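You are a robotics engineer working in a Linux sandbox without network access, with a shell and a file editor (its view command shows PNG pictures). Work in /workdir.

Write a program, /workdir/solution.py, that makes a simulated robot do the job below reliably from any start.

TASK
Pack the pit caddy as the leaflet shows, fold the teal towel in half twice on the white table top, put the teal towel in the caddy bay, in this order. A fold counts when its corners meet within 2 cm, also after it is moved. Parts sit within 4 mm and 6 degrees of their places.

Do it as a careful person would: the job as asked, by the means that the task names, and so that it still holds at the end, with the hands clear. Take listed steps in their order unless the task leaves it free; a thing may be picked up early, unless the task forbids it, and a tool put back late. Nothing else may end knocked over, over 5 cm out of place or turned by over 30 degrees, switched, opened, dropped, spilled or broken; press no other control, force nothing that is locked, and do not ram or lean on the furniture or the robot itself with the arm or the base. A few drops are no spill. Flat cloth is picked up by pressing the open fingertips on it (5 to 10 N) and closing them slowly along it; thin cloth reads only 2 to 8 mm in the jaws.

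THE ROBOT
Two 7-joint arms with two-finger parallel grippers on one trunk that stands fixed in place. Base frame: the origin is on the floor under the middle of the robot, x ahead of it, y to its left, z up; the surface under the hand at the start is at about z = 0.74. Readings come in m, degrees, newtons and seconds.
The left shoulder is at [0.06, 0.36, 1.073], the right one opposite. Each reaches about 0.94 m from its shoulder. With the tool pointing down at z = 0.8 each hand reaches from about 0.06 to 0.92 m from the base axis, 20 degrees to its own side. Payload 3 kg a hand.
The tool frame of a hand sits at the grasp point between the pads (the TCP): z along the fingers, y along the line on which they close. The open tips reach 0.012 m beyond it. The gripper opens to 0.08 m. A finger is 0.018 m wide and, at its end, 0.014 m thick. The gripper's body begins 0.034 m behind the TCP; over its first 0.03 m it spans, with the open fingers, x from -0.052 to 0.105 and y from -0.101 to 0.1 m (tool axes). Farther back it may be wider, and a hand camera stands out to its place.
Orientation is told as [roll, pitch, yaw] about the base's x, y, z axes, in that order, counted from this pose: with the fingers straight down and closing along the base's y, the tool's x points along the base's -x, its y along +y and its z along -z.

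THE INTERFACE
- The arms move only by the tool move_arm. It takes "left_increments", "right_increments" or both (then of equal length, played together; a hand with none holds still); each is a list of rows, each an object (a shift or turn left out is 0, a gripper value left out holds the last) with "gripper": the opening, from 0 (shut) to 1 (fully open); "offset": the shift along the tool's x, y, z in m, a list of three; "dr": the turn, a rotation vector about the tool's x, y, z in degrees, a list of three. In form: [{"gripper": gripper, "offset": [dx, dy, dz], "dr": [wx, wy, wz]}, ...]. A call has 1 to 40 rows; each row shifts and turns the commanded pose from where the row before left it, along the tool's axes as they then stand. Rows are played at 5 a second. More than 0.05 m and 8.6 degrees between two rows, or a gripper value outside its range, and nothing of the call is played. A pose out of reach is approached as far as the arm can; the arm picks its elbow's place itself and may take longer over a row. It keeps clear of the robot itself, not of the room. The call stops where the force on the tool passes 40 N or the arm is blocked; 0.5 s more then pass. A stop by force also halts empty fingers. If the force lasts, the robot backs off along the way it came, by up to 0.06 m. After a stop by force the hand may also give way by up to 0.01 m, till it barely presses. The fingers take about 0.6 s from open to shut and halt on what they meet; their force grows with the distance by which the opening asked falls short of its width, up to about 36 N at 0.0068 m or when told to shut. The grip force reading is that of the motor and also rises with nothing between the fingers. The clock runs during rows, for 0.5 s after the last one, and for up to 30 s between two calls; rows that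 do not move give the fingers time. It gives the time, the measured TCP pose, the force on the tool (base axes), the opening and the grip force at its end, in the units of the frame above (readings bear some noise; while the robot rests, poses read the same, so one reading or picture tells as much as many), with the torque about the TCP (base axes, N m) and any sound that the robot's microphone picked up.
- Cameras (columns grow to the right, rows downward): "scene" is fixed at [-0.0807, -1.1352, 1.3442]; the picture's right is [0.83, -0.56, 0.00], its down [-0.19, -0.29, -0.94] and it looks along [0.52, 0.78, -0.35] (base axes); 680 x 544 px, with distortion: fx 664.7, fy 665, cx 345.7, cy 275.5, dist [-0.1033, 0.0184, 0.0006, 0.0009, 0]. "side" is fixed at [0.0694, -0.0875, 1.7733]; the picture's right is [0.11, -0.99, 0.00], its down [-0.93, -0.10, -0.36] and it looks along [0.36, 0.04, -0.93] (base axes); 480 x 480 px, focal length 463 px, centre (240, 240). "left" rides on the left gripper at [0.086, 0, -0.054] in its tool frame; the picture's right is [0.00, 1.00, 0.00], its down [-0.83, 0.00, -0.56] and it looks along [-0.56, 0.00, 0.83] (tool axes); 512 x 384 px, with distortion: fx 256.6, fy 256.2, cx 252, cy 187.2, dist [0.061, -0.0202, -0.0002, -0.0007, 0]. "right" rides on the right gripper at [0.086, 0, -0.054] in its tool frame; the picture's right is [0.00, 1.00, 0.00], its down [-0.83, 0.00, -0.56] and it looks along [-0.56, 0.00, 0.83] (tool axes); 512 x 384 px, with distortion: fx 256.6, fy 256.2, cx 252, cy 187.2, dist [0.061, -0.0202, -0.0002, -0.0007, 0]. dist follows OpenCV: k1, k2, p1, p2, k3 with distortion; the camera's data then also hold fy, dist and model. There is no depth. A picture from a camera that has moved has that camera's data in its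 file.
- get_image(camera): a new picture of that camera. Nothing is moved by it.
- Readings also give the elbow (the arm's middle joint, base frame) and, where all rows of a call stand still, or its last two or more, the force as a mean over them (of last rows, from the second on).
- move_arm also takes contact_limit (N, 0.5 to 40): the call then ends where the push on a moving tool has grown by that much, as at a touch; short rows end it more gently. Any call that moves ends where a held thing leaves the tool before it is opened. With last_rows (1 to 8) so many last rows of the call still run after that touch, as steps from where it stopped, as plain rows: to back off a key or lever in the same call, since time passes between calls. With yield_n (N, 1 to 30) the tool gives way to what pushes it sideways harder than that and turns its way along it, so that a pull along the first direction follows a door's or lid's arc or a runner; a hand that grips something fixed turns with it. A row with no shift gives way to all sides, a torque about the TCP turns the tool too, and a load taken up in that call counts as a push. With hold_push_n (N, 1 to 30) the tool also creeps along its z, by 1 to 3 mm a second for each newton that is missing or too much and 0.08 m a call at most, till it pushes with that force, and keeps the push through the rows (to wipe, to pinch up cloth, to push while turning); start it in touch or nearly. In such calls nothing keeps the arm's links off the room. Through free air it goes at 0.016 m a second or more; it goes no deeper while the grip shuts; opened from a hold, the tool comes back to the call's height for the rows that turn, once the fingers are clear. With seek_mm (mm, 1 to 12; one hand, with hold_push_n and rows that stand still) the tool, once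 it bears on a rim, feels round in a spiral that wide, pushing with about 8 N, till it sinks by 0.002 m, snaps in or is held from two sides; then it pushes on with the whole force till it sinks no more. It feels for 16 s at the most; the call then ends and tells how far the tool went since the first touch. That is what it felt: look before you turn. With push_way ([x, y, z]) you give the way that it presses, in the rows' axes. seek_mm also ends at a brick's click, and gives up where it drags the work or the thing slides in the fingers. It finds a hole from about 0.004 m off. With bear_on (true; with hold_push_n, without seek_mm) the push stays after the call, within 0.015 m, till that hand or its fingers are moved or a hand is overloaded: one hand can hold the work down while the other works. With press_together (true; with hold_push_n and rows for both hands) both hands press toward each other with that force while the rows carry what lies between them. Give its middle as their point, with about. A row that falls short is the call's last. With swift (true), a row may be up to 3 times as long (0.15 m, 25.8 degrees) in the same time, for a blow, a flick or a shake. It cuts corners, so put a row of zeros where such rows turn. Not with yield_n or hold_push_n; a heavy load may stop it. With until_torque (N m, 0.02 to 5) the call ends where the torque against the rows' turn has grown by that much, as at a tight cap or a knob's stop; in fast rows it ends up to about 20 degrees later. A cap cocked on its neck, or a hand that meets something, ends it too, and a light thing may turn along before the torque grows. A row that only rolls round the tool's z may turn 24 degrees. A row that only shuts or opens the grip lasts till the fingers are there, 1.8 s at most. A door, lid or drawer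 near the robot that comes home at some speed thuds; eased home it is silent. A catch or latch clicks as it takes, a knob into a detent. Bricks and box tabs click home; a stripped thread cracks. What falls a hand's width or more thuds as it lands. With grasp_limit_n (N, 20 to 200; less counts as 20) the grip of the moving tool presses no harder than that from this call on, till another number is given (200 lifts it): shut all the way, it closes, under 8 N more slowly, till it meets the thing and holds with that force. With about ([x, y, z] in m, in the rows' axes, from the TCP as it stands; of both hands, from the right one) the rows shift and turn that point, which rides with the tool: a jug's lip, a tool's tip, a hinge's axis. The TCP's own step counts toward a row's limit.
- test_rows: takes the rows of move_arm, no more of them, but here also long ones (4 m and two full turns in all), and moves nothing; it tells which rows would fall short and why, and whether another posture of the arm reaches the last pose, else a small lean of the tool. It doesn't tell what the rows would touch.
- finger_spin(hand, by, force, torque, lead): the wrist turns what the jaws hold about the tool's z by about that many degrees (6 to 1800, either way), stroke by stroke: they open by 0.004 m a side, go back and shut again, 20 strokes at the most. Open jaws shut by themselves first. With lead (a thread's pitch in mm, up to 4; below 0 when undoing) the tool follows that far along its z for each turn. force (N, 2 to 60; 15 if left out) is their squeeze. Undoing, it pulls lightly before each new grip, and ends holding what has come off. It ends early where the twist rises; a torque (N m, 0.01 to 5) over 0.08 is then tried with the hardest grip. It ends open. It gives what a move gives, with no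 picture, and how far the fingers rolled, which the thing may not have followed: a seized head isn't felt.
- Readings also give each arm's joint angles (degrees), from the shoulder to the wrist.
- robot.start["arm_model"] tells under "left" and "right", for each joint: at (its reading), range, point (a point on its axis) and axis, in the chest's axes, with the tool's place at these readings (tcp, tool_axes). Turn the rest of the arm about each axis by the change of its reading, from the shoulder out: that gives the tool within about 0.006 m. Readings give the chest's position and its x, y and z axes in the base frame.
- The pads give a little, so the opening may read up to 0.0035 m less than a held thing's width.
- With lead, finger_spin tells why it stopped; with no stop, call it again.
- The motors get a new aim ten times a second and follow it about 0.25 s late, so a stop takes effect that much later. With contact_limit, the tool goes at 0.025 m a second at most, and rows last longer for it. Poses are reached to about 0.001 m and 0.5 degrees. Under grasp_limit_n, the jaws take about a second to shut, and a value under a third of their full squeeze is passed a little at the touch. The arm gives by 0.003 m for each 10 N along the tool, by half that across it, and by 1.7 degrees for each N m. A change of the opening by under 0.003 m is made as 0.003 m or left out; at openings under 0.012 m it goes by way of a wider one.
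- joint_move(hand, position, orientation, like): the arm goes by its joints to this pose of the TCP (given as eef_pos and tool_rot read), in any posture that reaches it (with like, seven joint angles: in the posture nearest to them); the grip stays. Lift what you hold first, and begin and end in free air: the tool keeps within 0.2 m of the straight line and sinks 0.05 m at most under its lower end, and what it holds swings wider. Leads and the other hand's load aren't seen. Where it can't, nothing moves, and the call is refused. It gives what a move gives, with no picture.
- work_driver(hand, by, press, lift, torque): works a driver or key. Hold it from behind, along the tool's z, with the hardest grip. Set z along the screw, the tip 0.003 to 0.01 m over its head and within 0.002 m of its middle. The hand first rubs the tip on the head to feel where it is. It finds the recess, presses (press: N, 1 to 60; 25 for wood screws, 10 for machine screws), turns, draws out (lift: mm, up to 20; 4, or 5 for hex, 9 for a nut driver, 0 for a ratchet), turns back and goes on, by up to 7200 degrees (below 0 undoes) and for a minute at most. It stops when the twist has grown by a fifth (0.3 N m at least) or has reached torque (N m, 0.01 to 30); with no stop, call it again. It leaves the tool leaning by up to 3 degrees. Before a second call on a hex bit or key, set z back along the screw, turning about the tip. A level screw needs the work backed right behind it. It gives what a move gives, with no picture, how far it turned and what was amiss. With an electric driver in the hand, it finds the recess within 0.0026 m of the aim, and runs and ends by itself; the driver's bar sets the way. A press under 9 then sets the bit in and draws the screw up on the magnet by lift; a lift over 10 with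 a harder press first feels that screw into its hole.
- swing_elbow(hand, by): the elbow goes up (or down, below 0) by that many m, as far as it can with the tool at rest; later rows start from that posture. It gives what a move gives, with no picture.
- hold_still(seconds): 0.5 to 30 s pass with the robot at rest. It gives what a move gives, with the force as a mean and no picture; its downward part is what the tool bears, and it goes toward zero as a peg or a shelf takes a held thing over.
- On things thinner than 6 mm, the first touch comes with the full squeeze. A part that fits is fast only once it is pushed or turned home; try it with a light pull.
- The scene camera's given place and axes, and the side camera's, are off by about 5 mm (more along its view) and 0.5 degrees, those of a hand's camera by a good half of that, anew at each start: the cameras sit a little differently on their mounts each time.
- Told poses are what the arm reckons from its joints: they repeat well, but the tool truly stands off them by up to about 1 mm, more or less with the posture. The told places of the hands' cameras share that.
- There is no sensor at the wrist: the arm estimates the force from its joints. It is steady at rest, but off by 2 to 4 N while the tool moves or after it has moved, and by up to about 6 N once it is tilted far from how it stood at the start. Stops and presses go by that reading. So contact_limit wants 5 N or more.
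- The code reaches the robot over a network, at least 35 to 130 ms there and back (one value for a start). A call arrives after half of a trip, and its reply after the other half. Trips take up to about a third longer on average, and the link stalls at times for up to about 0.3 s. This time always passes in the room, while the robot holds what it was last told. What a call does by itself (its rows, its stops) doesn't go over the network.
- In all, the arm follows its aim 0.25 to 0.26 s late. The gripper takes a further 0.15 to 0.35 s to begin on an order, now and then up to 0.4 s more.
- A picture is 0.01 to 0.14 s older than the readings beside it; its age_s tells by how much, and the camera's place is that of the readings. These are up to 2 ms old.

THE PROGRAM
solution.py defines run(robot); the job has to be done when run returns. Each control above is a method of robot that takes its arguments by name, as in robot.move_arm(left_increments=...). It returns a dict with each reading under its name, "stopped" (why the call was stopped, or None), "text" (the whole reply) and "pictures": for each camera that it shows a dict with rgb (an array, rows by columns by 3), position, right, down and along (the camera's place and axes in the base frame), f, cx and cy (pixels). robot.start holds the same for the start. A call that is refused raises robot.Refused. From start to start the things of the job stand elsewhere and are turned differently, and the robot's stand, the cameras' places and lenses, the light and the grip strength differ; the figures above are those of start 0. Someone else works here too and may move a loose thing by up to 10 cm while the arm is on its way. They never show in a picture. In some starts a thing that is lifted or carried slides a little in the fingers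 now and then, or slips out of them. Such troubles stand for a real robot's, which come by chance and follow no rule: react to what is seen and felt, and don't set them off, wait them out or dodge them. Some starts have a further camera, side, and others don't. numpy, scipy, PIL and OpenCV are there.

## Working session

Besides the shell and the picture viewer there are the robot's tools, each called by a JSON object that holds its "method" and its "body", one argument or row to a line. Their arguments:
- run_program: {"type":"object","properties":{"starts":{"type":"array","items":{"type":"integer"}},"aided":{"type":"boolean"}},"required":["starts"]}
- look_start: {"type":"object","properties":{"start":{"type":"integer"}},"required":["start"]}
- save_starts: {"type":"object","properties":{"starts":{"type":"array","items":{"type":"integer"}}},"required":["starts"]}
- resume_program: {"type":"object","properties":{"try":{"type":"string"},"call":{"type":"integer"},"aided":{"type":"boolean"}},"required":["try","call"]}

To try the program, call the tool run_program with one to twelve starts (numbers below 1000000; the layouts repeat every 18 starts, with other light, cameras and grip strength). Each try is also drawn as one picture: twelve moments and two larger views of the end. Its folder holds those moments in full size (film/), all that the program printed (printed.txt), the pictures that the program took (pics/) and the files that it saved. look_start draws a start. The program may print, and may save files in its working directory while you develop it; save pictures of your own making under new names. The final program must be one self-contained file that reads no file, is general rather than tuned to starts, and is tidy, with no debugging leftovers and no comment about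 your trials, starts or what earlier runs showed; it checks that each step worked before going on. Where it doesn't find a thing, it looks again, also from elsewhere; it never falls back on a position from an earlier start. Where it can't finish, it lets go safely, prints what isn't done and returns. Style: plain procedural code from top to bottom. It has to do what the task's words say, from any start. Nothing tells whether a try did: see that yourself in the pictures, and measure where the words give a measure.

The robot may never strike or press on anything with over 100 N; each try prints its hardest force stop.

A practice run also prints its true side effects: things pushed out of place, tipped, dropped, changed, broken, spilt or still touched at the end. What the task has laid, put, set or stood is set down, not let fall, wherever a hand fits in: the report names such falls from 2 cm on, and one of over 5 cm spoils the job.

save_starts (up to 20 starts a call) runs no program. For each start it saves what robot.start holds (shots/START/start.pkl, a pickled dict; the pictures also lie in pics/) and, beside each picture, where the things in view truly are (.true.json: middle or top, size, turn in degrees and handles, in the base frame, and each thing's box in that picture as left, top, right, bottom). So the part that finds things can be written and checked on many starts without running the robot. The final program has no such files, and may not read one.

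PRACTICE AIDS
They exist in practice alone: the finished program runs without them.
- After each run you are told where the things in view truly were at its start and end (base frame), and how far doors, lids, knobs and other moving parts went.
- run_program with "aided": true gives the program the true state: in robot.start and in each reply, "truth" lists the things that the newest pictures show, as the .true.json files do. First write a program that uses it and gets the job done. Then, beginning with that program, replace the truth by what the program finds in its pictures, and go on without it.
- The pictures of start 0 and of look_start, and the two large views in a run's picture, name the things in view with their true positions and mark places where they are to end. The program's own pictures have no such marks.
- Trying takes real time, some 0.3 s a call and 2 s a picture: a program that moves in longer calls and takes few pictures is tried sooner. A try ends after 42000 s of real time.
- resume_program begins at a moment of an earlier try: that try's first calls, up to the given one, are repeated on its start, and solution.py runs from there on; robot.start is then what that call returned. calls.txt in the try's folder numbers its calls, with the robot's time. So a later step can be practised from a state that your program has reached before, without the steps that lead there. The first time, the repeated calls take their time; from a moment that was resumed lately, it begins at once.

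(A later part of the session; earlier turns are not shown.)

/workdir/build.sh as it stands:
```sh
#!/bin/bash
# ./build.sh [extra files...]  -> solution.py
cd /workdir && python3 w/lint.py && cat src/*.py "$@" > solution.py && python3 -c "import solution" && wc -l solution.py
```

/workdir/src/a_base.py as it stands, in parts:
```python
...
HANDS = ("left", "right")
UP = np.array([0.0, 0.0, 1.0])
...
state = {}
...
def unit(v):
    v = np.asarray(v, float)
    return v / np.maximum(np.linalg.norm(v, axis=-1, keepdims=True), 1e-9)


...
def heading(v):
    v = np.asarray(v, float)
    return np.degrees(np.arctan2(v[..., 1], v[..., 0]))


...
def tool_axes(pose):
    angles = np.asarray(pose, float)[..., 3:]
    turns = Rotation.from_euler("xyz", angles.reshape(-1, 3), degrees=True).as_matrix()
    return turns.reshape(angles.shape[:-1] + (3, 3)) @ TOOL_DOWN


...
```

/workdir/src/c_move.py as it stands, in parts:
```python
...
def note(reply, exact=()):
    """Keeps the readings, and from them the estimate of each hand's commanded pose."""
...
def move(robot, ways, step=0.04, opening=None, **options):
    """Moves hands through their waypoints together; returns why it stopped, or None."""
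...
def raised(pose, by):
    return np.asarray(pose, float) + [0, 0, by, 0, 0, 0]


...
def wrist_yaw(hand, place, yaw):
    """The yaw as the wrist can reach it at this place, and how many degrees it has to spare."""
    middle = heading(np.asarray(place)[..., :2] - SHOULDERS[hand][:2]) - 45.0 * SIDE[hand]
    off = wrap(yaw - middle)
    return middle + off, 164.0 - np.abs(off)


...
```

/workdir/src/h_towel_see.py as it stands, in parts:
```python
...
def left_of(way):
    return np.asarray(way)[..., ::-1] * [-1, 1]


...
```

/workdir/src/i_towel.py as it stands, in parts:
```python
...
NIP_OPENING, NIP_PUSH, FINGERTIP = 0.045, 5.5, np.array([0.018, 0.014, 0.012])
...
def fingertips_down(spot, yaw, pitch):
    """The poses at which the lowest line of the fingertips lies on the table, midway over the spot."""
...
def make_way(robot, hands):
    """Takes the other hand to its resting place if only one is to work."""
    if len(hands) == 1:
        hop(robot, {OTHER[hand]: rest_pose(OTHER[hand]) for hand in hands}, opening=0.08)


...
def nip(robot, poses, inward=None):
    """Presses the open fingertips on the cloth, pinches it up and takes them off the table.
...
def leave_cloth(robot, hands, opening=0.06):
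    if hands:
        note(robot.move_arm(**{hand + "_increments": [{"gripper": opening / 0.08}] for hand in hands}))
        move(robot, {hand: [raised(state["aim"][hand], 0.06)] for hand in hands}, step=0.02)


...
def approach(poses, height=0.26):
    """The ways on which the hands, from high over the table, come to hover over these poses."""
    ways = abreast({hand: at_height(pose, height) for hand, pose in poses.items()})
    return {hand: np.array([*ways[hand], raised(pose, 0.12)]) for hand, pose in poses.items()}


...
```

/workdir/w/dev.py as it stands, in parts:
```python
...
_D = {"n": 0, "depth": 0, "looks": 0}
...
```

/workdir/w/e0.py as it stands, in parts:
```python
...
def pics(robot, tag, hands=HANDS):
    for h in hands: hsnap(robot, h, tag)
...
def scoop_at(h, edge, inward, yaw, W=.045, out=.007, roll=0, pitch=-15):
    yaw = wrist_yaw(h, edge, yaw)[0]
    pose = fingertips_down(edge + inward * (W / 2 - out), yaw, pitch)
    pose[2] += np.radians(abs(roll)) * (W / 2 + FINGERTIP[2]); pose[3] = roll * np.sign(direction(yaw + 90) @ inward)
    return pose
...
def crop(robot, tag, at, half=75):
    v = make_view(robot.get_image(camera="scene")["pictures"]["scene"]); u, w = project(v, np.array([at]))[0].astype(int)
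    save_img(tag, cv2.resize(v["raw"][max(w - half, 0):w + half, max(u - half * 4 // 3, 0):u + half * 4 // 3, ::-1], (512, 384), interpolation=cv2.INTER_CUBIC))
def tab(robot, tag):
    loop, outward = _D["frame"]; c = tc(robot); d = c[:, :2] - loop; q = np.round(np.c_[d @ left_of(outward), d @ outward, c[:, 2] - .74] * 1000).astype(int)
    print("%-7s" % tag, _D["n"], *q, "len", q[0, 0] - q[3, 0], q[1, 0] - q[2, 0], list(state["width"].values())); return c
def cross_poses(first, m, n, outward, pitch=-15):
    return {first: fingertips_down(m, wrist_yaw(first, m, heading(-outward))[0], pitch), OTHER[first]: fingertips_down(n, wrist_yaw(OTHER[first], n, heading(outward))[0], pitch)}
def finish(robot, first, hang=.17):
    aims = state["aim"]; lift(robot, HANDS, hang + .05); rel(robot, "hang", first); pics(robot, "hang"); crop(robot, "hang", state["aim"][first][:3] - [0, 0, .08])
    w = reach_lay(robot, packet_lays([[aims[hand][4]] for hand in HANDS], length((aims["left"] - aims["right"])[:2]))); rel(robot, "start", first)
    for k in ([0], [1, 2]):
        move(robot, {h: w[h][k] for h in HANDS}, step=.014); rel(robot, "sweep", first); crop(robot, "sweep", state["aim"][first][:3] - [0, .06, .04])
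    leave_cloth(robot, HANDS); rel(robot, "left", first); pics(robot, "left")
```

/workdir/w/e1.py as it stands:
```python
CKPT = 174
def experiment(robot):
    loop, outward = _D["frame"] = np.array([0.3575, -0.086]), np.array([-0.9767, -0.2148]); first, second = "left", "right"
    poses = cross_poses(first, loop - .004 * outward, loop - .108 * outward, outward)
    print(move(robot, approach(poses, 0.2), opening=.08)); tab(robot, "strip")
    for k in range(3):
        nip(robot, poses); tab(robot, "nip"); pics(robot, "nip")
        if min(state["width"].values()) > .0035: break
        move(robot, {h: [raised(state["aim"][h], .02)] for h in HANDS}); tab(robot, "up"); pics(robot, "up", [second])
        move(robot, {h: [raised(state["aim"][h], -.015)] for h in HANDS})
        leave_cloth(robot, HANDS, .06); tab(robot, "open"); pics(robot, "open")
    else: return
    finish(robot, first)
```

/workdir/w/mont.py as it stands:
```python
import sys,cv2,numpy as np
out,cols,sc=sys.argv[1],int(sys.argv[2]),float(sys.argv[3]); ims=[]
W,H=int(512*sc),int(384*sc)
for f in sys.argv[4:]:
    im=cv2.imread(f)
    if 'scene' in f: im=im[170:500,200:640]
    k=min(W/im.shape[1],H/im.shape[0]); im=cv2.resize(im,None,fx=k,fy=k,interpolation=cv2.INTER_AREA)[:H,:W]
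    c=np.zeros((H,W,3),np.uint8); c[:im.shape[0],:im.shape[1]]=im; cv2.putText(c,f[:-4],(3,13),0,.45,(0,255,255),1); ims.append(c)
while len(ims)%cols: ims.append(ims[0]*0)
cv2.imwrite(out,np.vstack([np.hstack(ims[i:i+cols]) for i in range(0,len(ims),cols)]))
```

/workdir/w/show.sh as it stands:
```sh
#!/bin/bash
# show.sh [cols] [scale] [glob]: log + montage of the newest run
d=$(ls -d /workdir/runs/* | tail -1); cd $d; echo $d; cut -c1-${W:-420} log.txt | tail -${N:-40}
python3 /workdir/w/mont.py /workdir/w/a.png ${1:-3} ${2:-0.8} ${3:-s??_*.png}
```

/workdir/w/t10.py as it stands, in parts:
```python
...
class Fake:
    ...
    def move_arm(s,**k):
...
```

View /workdir/w/a.png

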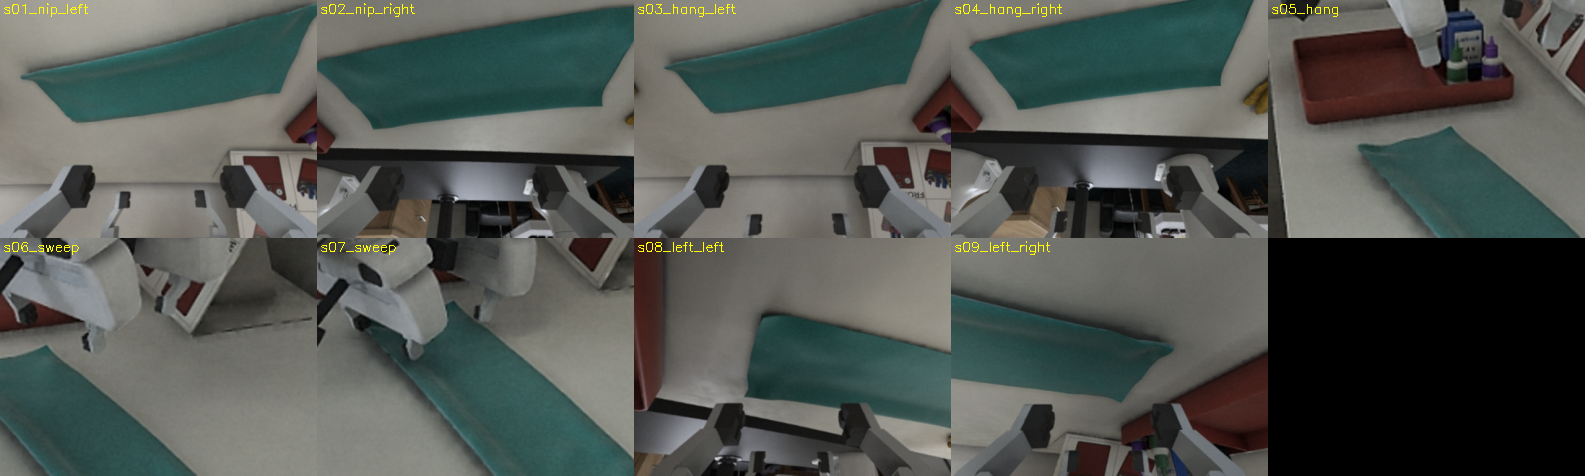

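```bash
cd /workdir; grep TEXT runs/077_start27/log.txt | cut -c1-400; cd w; sed -i 's/loop - .108 \* outward, outward)/loop - .120 * outward, outward, -24)/; s/print(move(robot, approach(poses, 0.2), opening=.08))/assert not move(robot, approach(poses, 0.17), opening=.08)/' e1.py; cd ..;  ./build.sh w/dev.py w/exp.py w/e0.py w/e1.py | tail -1
```

```text
   2  865.1 TEXT left hand out of reach, approached as far as the arm can: row 4 (row 4: the arm would meet the other arm; short by 0.007 m and 4.0 degrees)
   5  870.1  TEXT left hand out of reach, approached as far as the arm can: row 2 (row 2: the arm would meet the other arm; short by 0.019 m and 2.0 degrees)
2439 solution.py
```

{"method": "resume_program", "body": {
  "try": "074_start27",
  "call": 560,
  "aided": true
}}

```text
start 27: the program ran to its end; ended at 932 s after 64 calls; force stops 0; side effects: none; picture: runs/078_start27/film.png
truly, at the start (base frame, m): white dish wheel middle [0.271, 0.147, 0.752], turned -86.0 degrees; white dish wheel middle [0.394, 0.13, 0.752], turned -109.0 degrees; white dish wheel middle [0.595, 0.062, 0.752], turned -1.0 degrees; white dish wheel middle [0.485, 0.068, 0.752], turned -14.0 degrees; red oil bottle middle [0.324, 0.05, 0.784], turned 107.0 degrees; yellow oil bottle middle [0.343, -0.082, 0.784], turned -135.0 degrees; green oil bottle middle [0.599, 0.227, 0.784], turned -31.0 degrees; purple oil bottle middle [0.398, 0.052, 0.784], turned -70.0 degrees; short race pack middle [0.519, -0.044, 0.788], turned -52.0 degrees; short race pack middle [0.424, -0.026, 0.788], turned -128.0 degrees; teal towel middle [0.687, -0.143, 0.761], its own corners [[0.659, -0.113, 0.741], [0.605, -0.196, 0.743], [0.79, -0.18, 0.741], [0.752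, -0.027, 0.754]], 25% lying open; white table top top [0.55, -0.1, 0.74], turned -90.0 degrees; caddy bay top [0.358, 0.33, 0.744], turned -90.0 degrees; pit caddy middle [0.41, 0.33, 0.799], turned -90.0 degrees; leaflet middle [0.736, 0.327, 0.873], turned -90.0 degrees
truly, at the end (base frame, m): white dish wheel middle [0.503, 0.417, 0.806], turned -85.0 degrees; white dish wheel middle [0.503, 0.418, 0.831], turned 103.0 degrees; white dish wheel middle [0.503, 0.418, 0.781], turned 159.0 degrees; white dish wheel middle [0.503, 0.418, 0.756], turned -143.0 degrees; red oil bottle middle [0.477, 0.358, 0.788], turned 37.0 degrees; yellow oil bottle middle [0.529, 0.358, 0.788], turned 171.0 degrees; green oil bottle middle [0.478, 0.228, 0.788], turned -1.0 degrees; purple oil bottle middle [0.529, 0.228, 0.788], turned -104.0 degrees; short race pack middle [0.503, 0.272, 0.792], turned -90.0 degrees; short race pack middle [0.503, 0.314, 0.792], turned -90.0 degrees; teal towel middle [0.372, -0.046, 0.744], its own corners [[0.388, -0.104, 0.743], [0.402, -0.09, 0.743], [0.458, -0.174, 0.741], [0.463, -0.171, 0.742]], 33% lying open; white table top top [0.55, -0.1, 0.74], turned -90.0 degrees; caddy bay top [0.357, 0.33, 0.744], turned -90.0 degrees; pit caddy middle [0.409, 0.33, 0.799], turned -90.0 degrees; leaflet middle [0.736, 0.327, 0.873], turned -90.0 degrees
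strip   3 [ 199 -127    1] [ 196 -132    1] [-195 -130   10] [-196 -128    1] len 395 391 [0.0801, 0.0801]
nip     10 [ 179 -119    1] [ 163 -131    1] [-153 -132   12] [-164 -129    3] len 343 316 [0.0031, 0.0039]
up      14 [ 176 -119    1] [ 159 -130    1] [-148 -130   12] [-159 -128    3] len 335 307 [0.0031, 0.0039]
open    19 [ 176 -119    1] [ 159 -130    1] [-148 -130   13] [-159 -128    3] len 335 307 [0.0599, 0.0605]
nip     26 [ 146 -121    1] [ 131 -130    1] [-121 -130   11] [-132 -127    3] len 278 252 [0.0031, 0.005]
up      30 [ 142 -120    1] [ 127 -128    1] [-118 -132   10] [-129 -127    2] len 271 245 [0.0031, 0.005]
open    35 [ 143 -120    1] [ 127 -128    1] [-120 -129   13] [-130 -126    2] len 273 247 [0.0599, 0.0599]
nip     42 [ 132 -103    1] [ 120 -110    2] [-110 -126   10] [-120 -121    1] len 252 230 [0.0045, 0.0101]
hang    46 [   7   23 -151] [   2    8 -130] [ -51  -42 -212] [ -40  -49 -219] g113 [0.0045, 0.0101]
start   53 [   3   22 -151] [   0    7 -131] [ -54  -48 -203] [ -45  -54 -212] g111 [0.0045, 0.0101]
sweep   55 [  41   23 -135] [  22    8 -130] [  71  -44 -132] [  96  -50 -134] g95 [0.0045, 0.0101]
sweep   58 [129  21 -25] [116   6 -25] [201 -48 -27] [198 -53 -26] g101 [0.0048, 0.0101]
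left    62 [131  21 -85] [117   7 -85] [202 -48 -87] [199 -53 -86] g101 [0.0599, 0.0599]
```

```bash
cd /workdir; N=0 w/show.sh 5 0.62
```

```text
/workdir/runs/078_start27
```

View /workdir/w/a.png

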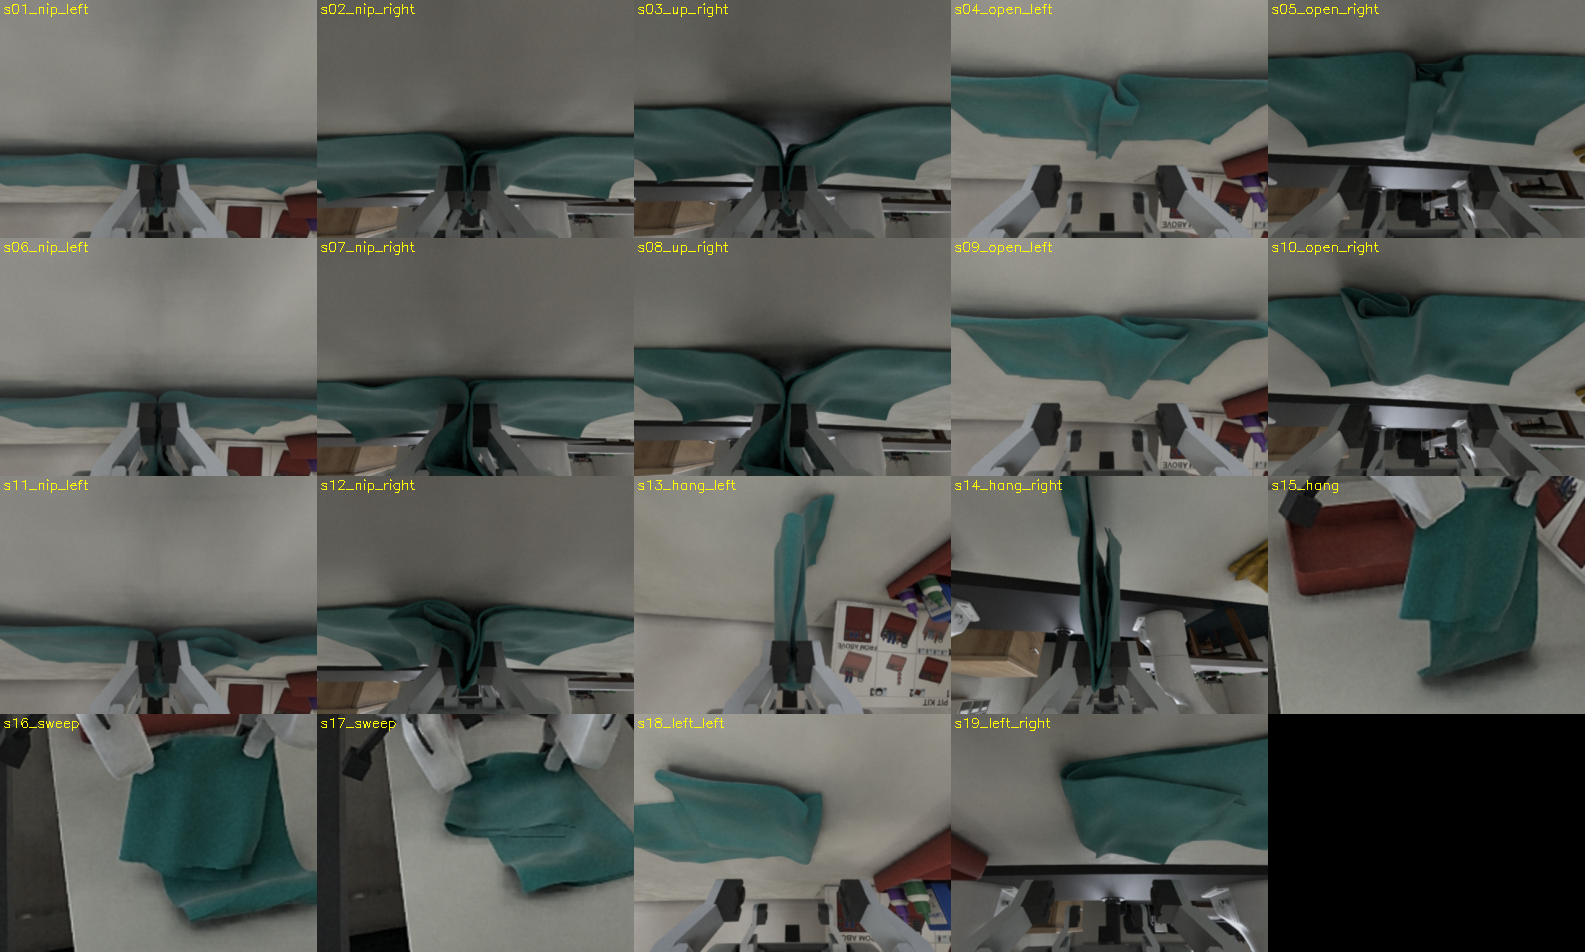

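```bash
cd /workdir
cd w; cat >> e0.py <<'E'
def press_jaws(robot, hands, w0, w1, lead=3, push=NIP_PUSH, rate=.005):
    n = int(np.ceil(abs(w1 - w0) / rate - .1))
    rows = [{}] * lead + [{"gripper": float(w / .08)} for w in np.linspace(w0, w1, n + 1)[1:]] + [{}]
    down = unit(sum(-UP @ tool_axes(state["aim"][h]) for h in hands))
    r = robot.move_arm(**{h + "_increments": rows for h in hands}, hold_push_n=push, push_way=down.tolist(), grasp_limit_n=200); note(r, exact=hands); return r["stopped"]
def up(robot, by, hands=HANDS, **k): return move(robot, {h: [raised(state["aim"][h], by)] for h in hands}, **k)
E
cat > e1.py <<'E'
CKPT = 174
def experiment(robot):
    loop, outward = _D["frame"] = np.array([0.3575, -0.086]), np.array([-0.9767, -0.2148]); first, second = "left", "right"
    poses = cross_poses(first, loop - .004 * outward, loop - .120 * outward, outward, -24)
    assert not move(robot, approach(poses, 0.17), opening=.07); tab(robot, "strip")
    nip(robot, poses); tab(robot, "nip"); pics(robot, "nip", [second])
    up(robot, -.004); press_jaws(robot, HANDS, .01, .08, rate=.007); up(robot, .05); tab(robot, "undo"); pics(robot, "undo")
    up(robot, 0, opening=.05); nip(robot, poses); tab(robot, "nip"); pics(robot, "nip", [second])
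    finish(robot, first)
E
cd ..;  ./build.sh w/dev.py w/exp.py w/e0.py w/e1.py | tail -1
```

```text
2441 solution.py
```

{"method": "resume_program", "body": {
  "try": "074_start27",
  "call": 560,
  "aided": true
}}

```text
start 27: the program ran to its end; ended at 924 s after 44 calls; force stops 1, the hardest at 40 N; side effects: none; picture: runs/079_start27/film.png
truly, at the start (base frame, m): white dish wheel middle [0.271, 0.147, 0.752], turned -86.0 degrees; white dish wheel middle [0.394, 0.13, 0.752], turned -109.0 degrees; white dish wheel middle [0.595, 0.062, 0.752], turned -1.0 degrees; white dish wheel middle [0.485, 0.068, 0.752], turned -14.0 degrees; red oil bottle middle [0.324, 0.05, 0.784], turned 107.0 degrees; yellow oil bottle middle [0.343, -0.082, 0.784], turned -135.0 degrees; green oil bottle middle [0.599, 0.227, 0.784], turned -31.0 degrees; purple oil bottle middle [0.398, 0.052, 0.784], turned -70.0 degrees; short race pack middle [0.519, -0.044, 0.788], turned -52.0 degrees; short race pack middle [0.424, -0.026, 0.788], turned -128.0 degrees; teal towel middle [0.687, -0.143, 0.761], its own corners [[0.659, -0.113, 0.741], [0.605, -0.196, 0.743], [0.79, -0.18, 0.741], [0.752, -0.027, 0.754]], 25% lying open; white table top top [0.55, -0.1, 0.74], turned -90.0 degrees; caddy bay top [0.358, 0.33, 0.744], turned -90.0 degrees; pit caddy middle [0.41, 0.33, 0.799], turned -90.0 degrees; leaflet middle [0.736, 0.327, 0.873], turned -90.0 degrees
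truly, at the end (base frame, m): white dish wheel middle [0.503, 0.417, 0.806], turned -85.0 degrees; white dish wheel middle [0.503, 0.418, 0.831], turned 103.0 degrees; white dish wheel middle [0.503, 0.418, 0.781], turned 159.0 degrees; white dish wheel middle [0.503, 0.418, 0.756], turned -143.0 degrees; red oil bottle middle [0.477, 0.358, 0.788], turned 37.0 degrees; yellow oil bottle middle [0.529, 0.358, 0.788], turned 171.0 degrees; green oil bottle middle [0.478, 0.228, 0.788], turned -1.0 degrees; purple oil bottle middle [0.529, 0.228, 0.788], turned -104.0 degrees; short race pack middle [0.503, 0.272, 0.792], turned -90.0 degrees; short race pack middle [0.503, 0.314, 0.792], turned -90.0 degrees; teal towel middle [0.347, -0.057, 0.747], its own corners [[0.389, -0.167, 0.741], [0.424, -0.136, 0.742], [0.436, -0.134, 0.741], [0.274, -0.149, 0.741]], 32% lying open; white table top top [0.55, -0.1, 0.74], turned -90.0 degrees; caddy bay top [0.357, 0.33, 0.744], turned -90.0 degrees; pit caddy middle [0.409, 0.33, 0.799], turned -90.0 degrees; leaflet middle [0.736, 0.327, 0.873], turned -90.0 degrees
strip   3 [ 199 -127    1] [ 196 -132    1] [-195 -130   10] [-196 -128    1] len 395 391 [0.07, 0.07]
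nip     8 [ 176 -124    1] [ 157 -137    1] [-153 -143   10] [-158 -141    1] len 334 310 [0.0025, 0.0045]
undo    13 [ 178 -135    1] [ 159 -147    1] [-168 -141   12] [-173 -139    1] len 351 327 [0.0798, 0.0801]
nip     23 [ 174 -129    1] [ 150 -145    1] [-169 -141   11] [-175 -137    1] len 349 319 [0.0025, 0.0025]
hang    26 [   3   27 -204] [ -11   12 -181] [ -16  -20 -178] [   1  105 -219] g133 [0.0025, 0.0025]
start   33 [  -1   26 -206] [  -8    3 -182] [ -28  -22 -178] [  -3  107 -212] g136 [0.0025, 0.0025]
sweep   35 [ 120   14 -138] [  92  -12 -138] [  66  -27 -138] [ 116  118 -138] g154 [0.0025, 0.0025]
sweep   38 [193  20 -28] [162 -16 -26] [161 -28 -28] [175 134 -28] g163 [0.0025, 0.0025]
left    42 [193  20 -87] [163 -15 -86] [161 -27 -87] [175 135 -87] g163 [0.0599, 0.0605]
```

```bash
cd /workdir; N=0 w/show.sh 4 0.7
```

```text
/workdir/runs/079_start27
```

View /workdir/w/a.png

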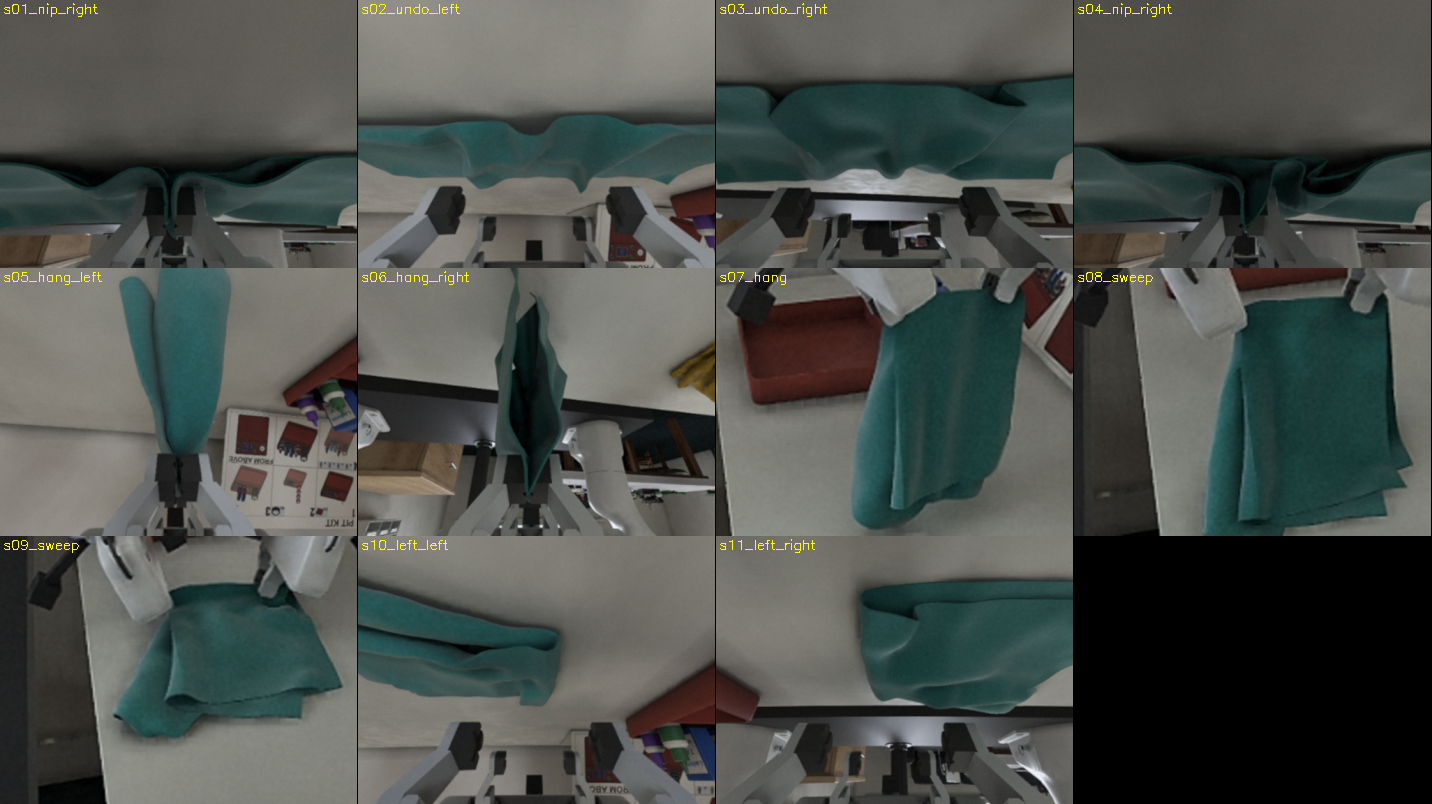

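```bash
cd /workdir
cd w; cat >> e0.py <<'E'
def variant():
    k = int(open("/workdir/w/variant").read()); print("VARIANT", k); return k
E
cat > e1.py <<'E'
CKPT = 174
def experiment(robot):
    loop, outward = _D["frame"] = np.array([0.3575, -0.086]), np.array([-0.9767, -0.2148]); first, second = "left", "right"; v = variant(); h = first
    make_way(robot, [h])
    if v == 0: W = .04; p = fingertips_down(loop - .006 * outward, wrist_yaw(h, loop, heading(-outward))[0], 8); hh = .04
    if v == 1: W = .03; p = scoop_at(h, loop, -outward, heading(-outward) - 90, W, .012, 6); hh = .06
    assert not move(robot, approach({h: p}, 0.17), opening=W); tab(robot, "strip")
    nip(robot, {h: p}, -outward if v == 1 else None); tab(robot, "nip"); pics(robot, "nip", [h])
    up(robot, hh, [h], step=.01); tab(robot, "up"); pics(robot, "up", [h]); crop(robot, "up", state["aim"][h][:3] + [.05, 0, -.03])
    up(robot, .015 - hh, [h], step=.01); leave_cloth(robot, [h]); c = tab(robot, "left")
    t = left_of(outward); n = c[:, :2].mean(0); m = loop + t * ((n - loop) @ t)
    poses = cross_poses(first, m - .004 * outward, n + .012 * outward, outward, -24)
    assert not move(robot, approach(poses, 0.17), opening=.06); pics(robot, "ruck")
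    nip(robot, poses); tab(robot, "nip"); pics(robot, "nip", [second])
    if state["width"][second] > .003: finish(robot, first)
E
echo 0 > variant; cd ..;  ./build.sh w/dev.py w/exp.py w/e0.py w/e1.py | tail -1
```

```text
2449 solution.py
```

{"method": "resume_program", "body": {
  "try": "074_start27",
  "call": 560,
  "aided": true
}}

```text
start 27: the program ran to its end; ended at 928 s after 50 calls; force stops 0; side effects: none; picture: runs/080_start27/film.png
truly, at the start (base frame, m): white dish wheel middle [0.271, 0.147, 0.752], turned -86.0 degrees; white dish wheel middle [0.394, 0.13, 0.752], turned -109.0 degrees; white dish wheel middle [0.595, 0.062, 0.752], turned -1.0 degrees; white dish wheel middle [0.485, 0.068, 0.752], turned -14.0 degrees; red oil bottle middle [0.324, 0.05, 0.784], turned 107.0 degrees; yellow oil bottle middle [0.343, -0.082, 0.784], turned -135.0 degrees; green oil bottle middle [0.599, 0.227, 0.784], turned -31.0 degrees; purple oil bottle middle [0.398, 0.052, 0.784], turned -70.0 degrees; short race pack middle [0.519, -0.044, 0.788], turned -52.0 degrees; short race pack middle [0.424, -0.026, 0.788], turned -128.0 degrees; teal towel middle [0.687, -0.143, 0.761], its own corners [[0.659, -0.113, 0.741], [0.605, -0.196, 0.743], [0.79, -0.18, 0.741], [0.752, -0.027, 0.754]], 25% lying open; white table top top [0.55, -0.1, 0.74], turned -90.0 degrees; caddy bay top [0.358, 0.33, 0.744], turned -90.0 degrees; pit caddy middle [0.41, 0.33, 0.799], turned -90.0 degrees; leaflet middle [0.736, 0.327, 0.873], turned -90.0 degrees
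truly, at the end (base frame, m): white dish wheel middle [0.503, 0.417, 0.806], turned -85.0 degrees; white dish wheel middle [0.503, 0.418, 0.831], turned 103.0 degrees; white dish wheel middle [0.503, 0.418, 0.781], turned 159.0 degrees; white dish wheel middle [0.503, 0.418, 0.756], turned -143.0 degrees; red oil bottle middle [0.477, 0.358, 0.788], turned 37.0 degrees; yellow oil bottle middle [0.529, 0.358, 0.788], turned 171.0 degrees; green oil bottle middle [0.478, 0.228, 0.788], turned -1.0 degrees; purple oil bottle middle [0.529, 0.228, 0.788], turned -104.0 degrees; short race pack middle [0.503, 0.272, 0.792], turned -90.0 degrees; short race pack middle [0.503, 0.314, 0.792], turned -90.0 degrees; teal towel middle [0.355, -0.029, 0.744], its own corners [[0.388, -0.145, 0.741], [0.417, -0.123, 0.741], [0.403, -0.119, 0.741], [0.379, -0.141, 0.741]], 28% lying open; white table top top [0.55, -0.1, 0.74], turned -90.0 degrees; caddy bay top [0.357, 0.33, 0.744], turned -90.0 degrees; pit caddy middle [0.409, 0.33, 0.799], turned -90.0 degrees; leaflet middle [0.736, 0.327, 0.873], turned -90.0 degrees
VARIANT 0
strip   5 [ 199 -127    1] [ 196 -132    1] [-195 -130   10] [-196 -128    1] len 395 391 [0.04, 0.0801]
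nip     10 [ 195 -114    1] [ 191 -118    1] [-187 -116   11] [-193 -118    3] len 388 378 [0.0022, 0.0801]
up      13 [ 187 -108    1] [ 181 -112    1] [-179 -113   11] [-186 -114    3] len 373 360 [0.0022, 0.0801]
left    19 [ 187 -108    1] [ 181 -112    1] [-179 -113   11] [-186 -114    3] len 373 360 [0.0605, 0.0801]
nip     29 [169 -97   1] [ 153 -107    1] [-156  -98   11] [-168  -96    4] len 337 309 [0.0034, 0.0042]
hang    32 [  -5   17 -191] [  -9   -9 -166] [ -27    3 -171] [ -14   21 -191] g39 [0.0034, 0.0039]
start   39 [   7   18 -192] [  -1  -10 -166] [ -21    4 -173] [  -2   21 -192] g40 [0.0034, 0.0039]
sweep   41 [  95   13 -137] [  68  -21 -137] [  56   -5 -137] [  87   20 -137] g44 [0.0034, 0.0039]
sweep   44 [171   9 -27] [149 -20 -27] [145  -6 -27] [167  18 -27] g42 [0.0034, 0.0042]
left    48 [171  10 -87] [149 -19 -87] [145  -5 -87] [167  19 -87] g42 [0.0602, 0.0599]
```

```bash
cd /workdir; N=0 w/show.sh 5 0.62; cp w/a.png w/b.png; echo 1 > w/variant
```

```text
/workdir/runs/080_start27
```

{"method": "resume_program", "body": {
  "try": "074_start27",
  "call": 560,
  "aided": true
}}

```text
start 27: the program ran to its end; ended at 925 s after 49 calls; force stops 0; side effects: none; picture: runs/081_start27/film.png
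truly, at the start (base frame, m): white dish wheel middle [0.271, 0.147, 0.752], turned -86.0 degrees; white dish wheel middle [0.394, 0.13, 0.752], turned -109.0 degrees; white dish wheel middle [0.595, 0.062, 0.752], turned -1.0 degrees; white dish wheel middle [0.485, 0.068, 0.752], turned -14.0 degrees; red oil bottle middle [0.324, 0.05, 0.784], turned 107.0 degrees; yellow oil bottle middle [0.343, -0.082, 0.784], turned -135.0 degrees; green oil bottle middle [0.599, 0.227, 0.784], turned -31.0 degrees; purple oil bottle middle [0.398, 0.052, 0.784], turned -70.0 degrees; short race pack middle [0.519, -0.044, 0.788], turned -52.0 degrees; short race pack middle [0.424, -0.026, 0.788], turned -128.0 degrees; teal towel middle [0.687, -0.143, 0.761], its own corners [[0.659, -0.113, 0.741], [0.605, -0.196, 0.743], [0.79, -0.18, 0.741], [0.752, -0.027, 0.754]], 25% lying open; white table top top [0.55, -0.1, 0.74], turned -90.0 degrees; caddy bay top [0.358, 0.33, 0.744], turned -90.0 degrees; pit caddy middle [0.41, 0.33, 0.799], turned -90.0 degrees; leaflet middle [0.736, 0.327, 0.873], turned -90.0 degrees
truly, at the end (base frame, m): white dish wheel middle [0.503, 0.417, 0.806], turned -85.0 degrees; white dish wheel middle [0.503, 0.418, 0.831], turned 103.0 degrees; white dish wheel middle [0.503, 0.418, 0.781], turned 159.0 degrees; white dish wheel middle [0.503, 0.418, 0.756], turned -143.0 degrees; red oil bottle middle [0.477, 0.358, 0.788], turned 37.0 degrees; yellow oil bottle middle [0.529, 0.358, 0.788], turned 171.0 degrees; green oil bottle middle [0.478, 0.228, 0.788], turned -1.0 degrees; purple oil bottle middle [0.529, 0.228, 0.788], turned -104.0 degrees; short race pack middle [0.503, 0.272, 0.792], turned -90.0 degrees; short race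 pack middle [0.503, 0.314, 0.792], turned -90.0 degrees; teal towel middle [0.357, -0.044, 0.745], its own corners [[0.403, -0.154, 0.741], [0.418, -0.138, 0.741], [0.422, -0.122, 0.741], [0.409, -0.147, 0.741]], 26% lying open; white table top top [0.55, -0.1, 0.74], turned -90.0 degrees; caddy bay top [0.357, 0.33, 0.744], turned -90.0 degrees; pit caddy middle [0.409, 0.33, 0.799], turned -90.0 degrees; leaflet middle [0.736, 0.327, 0.873], turned -90.0 degrees
VARIANT 1
strip   4 [ 199 -127    1] [ 196 -132    1] [-195 -130   10] [-196 -128    1] len 395 391 [0.0297, 0.0801]
nip     9 [ 199 -126    1] [ 193 -132    1] [-192 -130   10] [-196 -127    1] len 395 385 [0.0025, 0.0801]
up      12 [ 191 -108    1] [ 185 -114    1] [-180 -117   11] [-186 -115    1] len 377 365 [0.0025, 0.0801]
left    18 [ 190 -108    1] [ 185 -114    1] [-180 -117   10] [-186 -115    1] len 376 365 [0.0596, 0.0801]
nip     28 [ 177 -108    1] [ 162 -116    1] [-155 -115   11] [-173 -110    4] len 350 317 [0.0034, 0.0042]
hang    31 [   0   -2 -196] [   2  -13 -179] [ -17  -21 -172] [  -6  -14 -197] g35 [0.0034, 0.0042]
start   38 [   0   -1 -197] [  -1  -11 -179] [ -23  -17 -172] [  -8  -12 -197] g38 [0.0034, 0.0042]
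sweep   40 [  98  -10 -137] [  81  -24 -137] [  57  -24 -137] [  87  -13 -137] g43 [0.0034, 0.0042]
sweep   43 [180  -3 -28] [165 -18 -28] [149 -22 -28] [173  -9 -28] g37 [0.0036, 0.0042]
left    47 [180  -5 -88] [164 -19 -88] [148 -23 -88] [173 -10 -88] g37 [0.0602, 0.0596]
```

```bash
cd /workdir; N=0 w/show.sh 5 0.62
```

```text
/workdir/runs/081_start27
```

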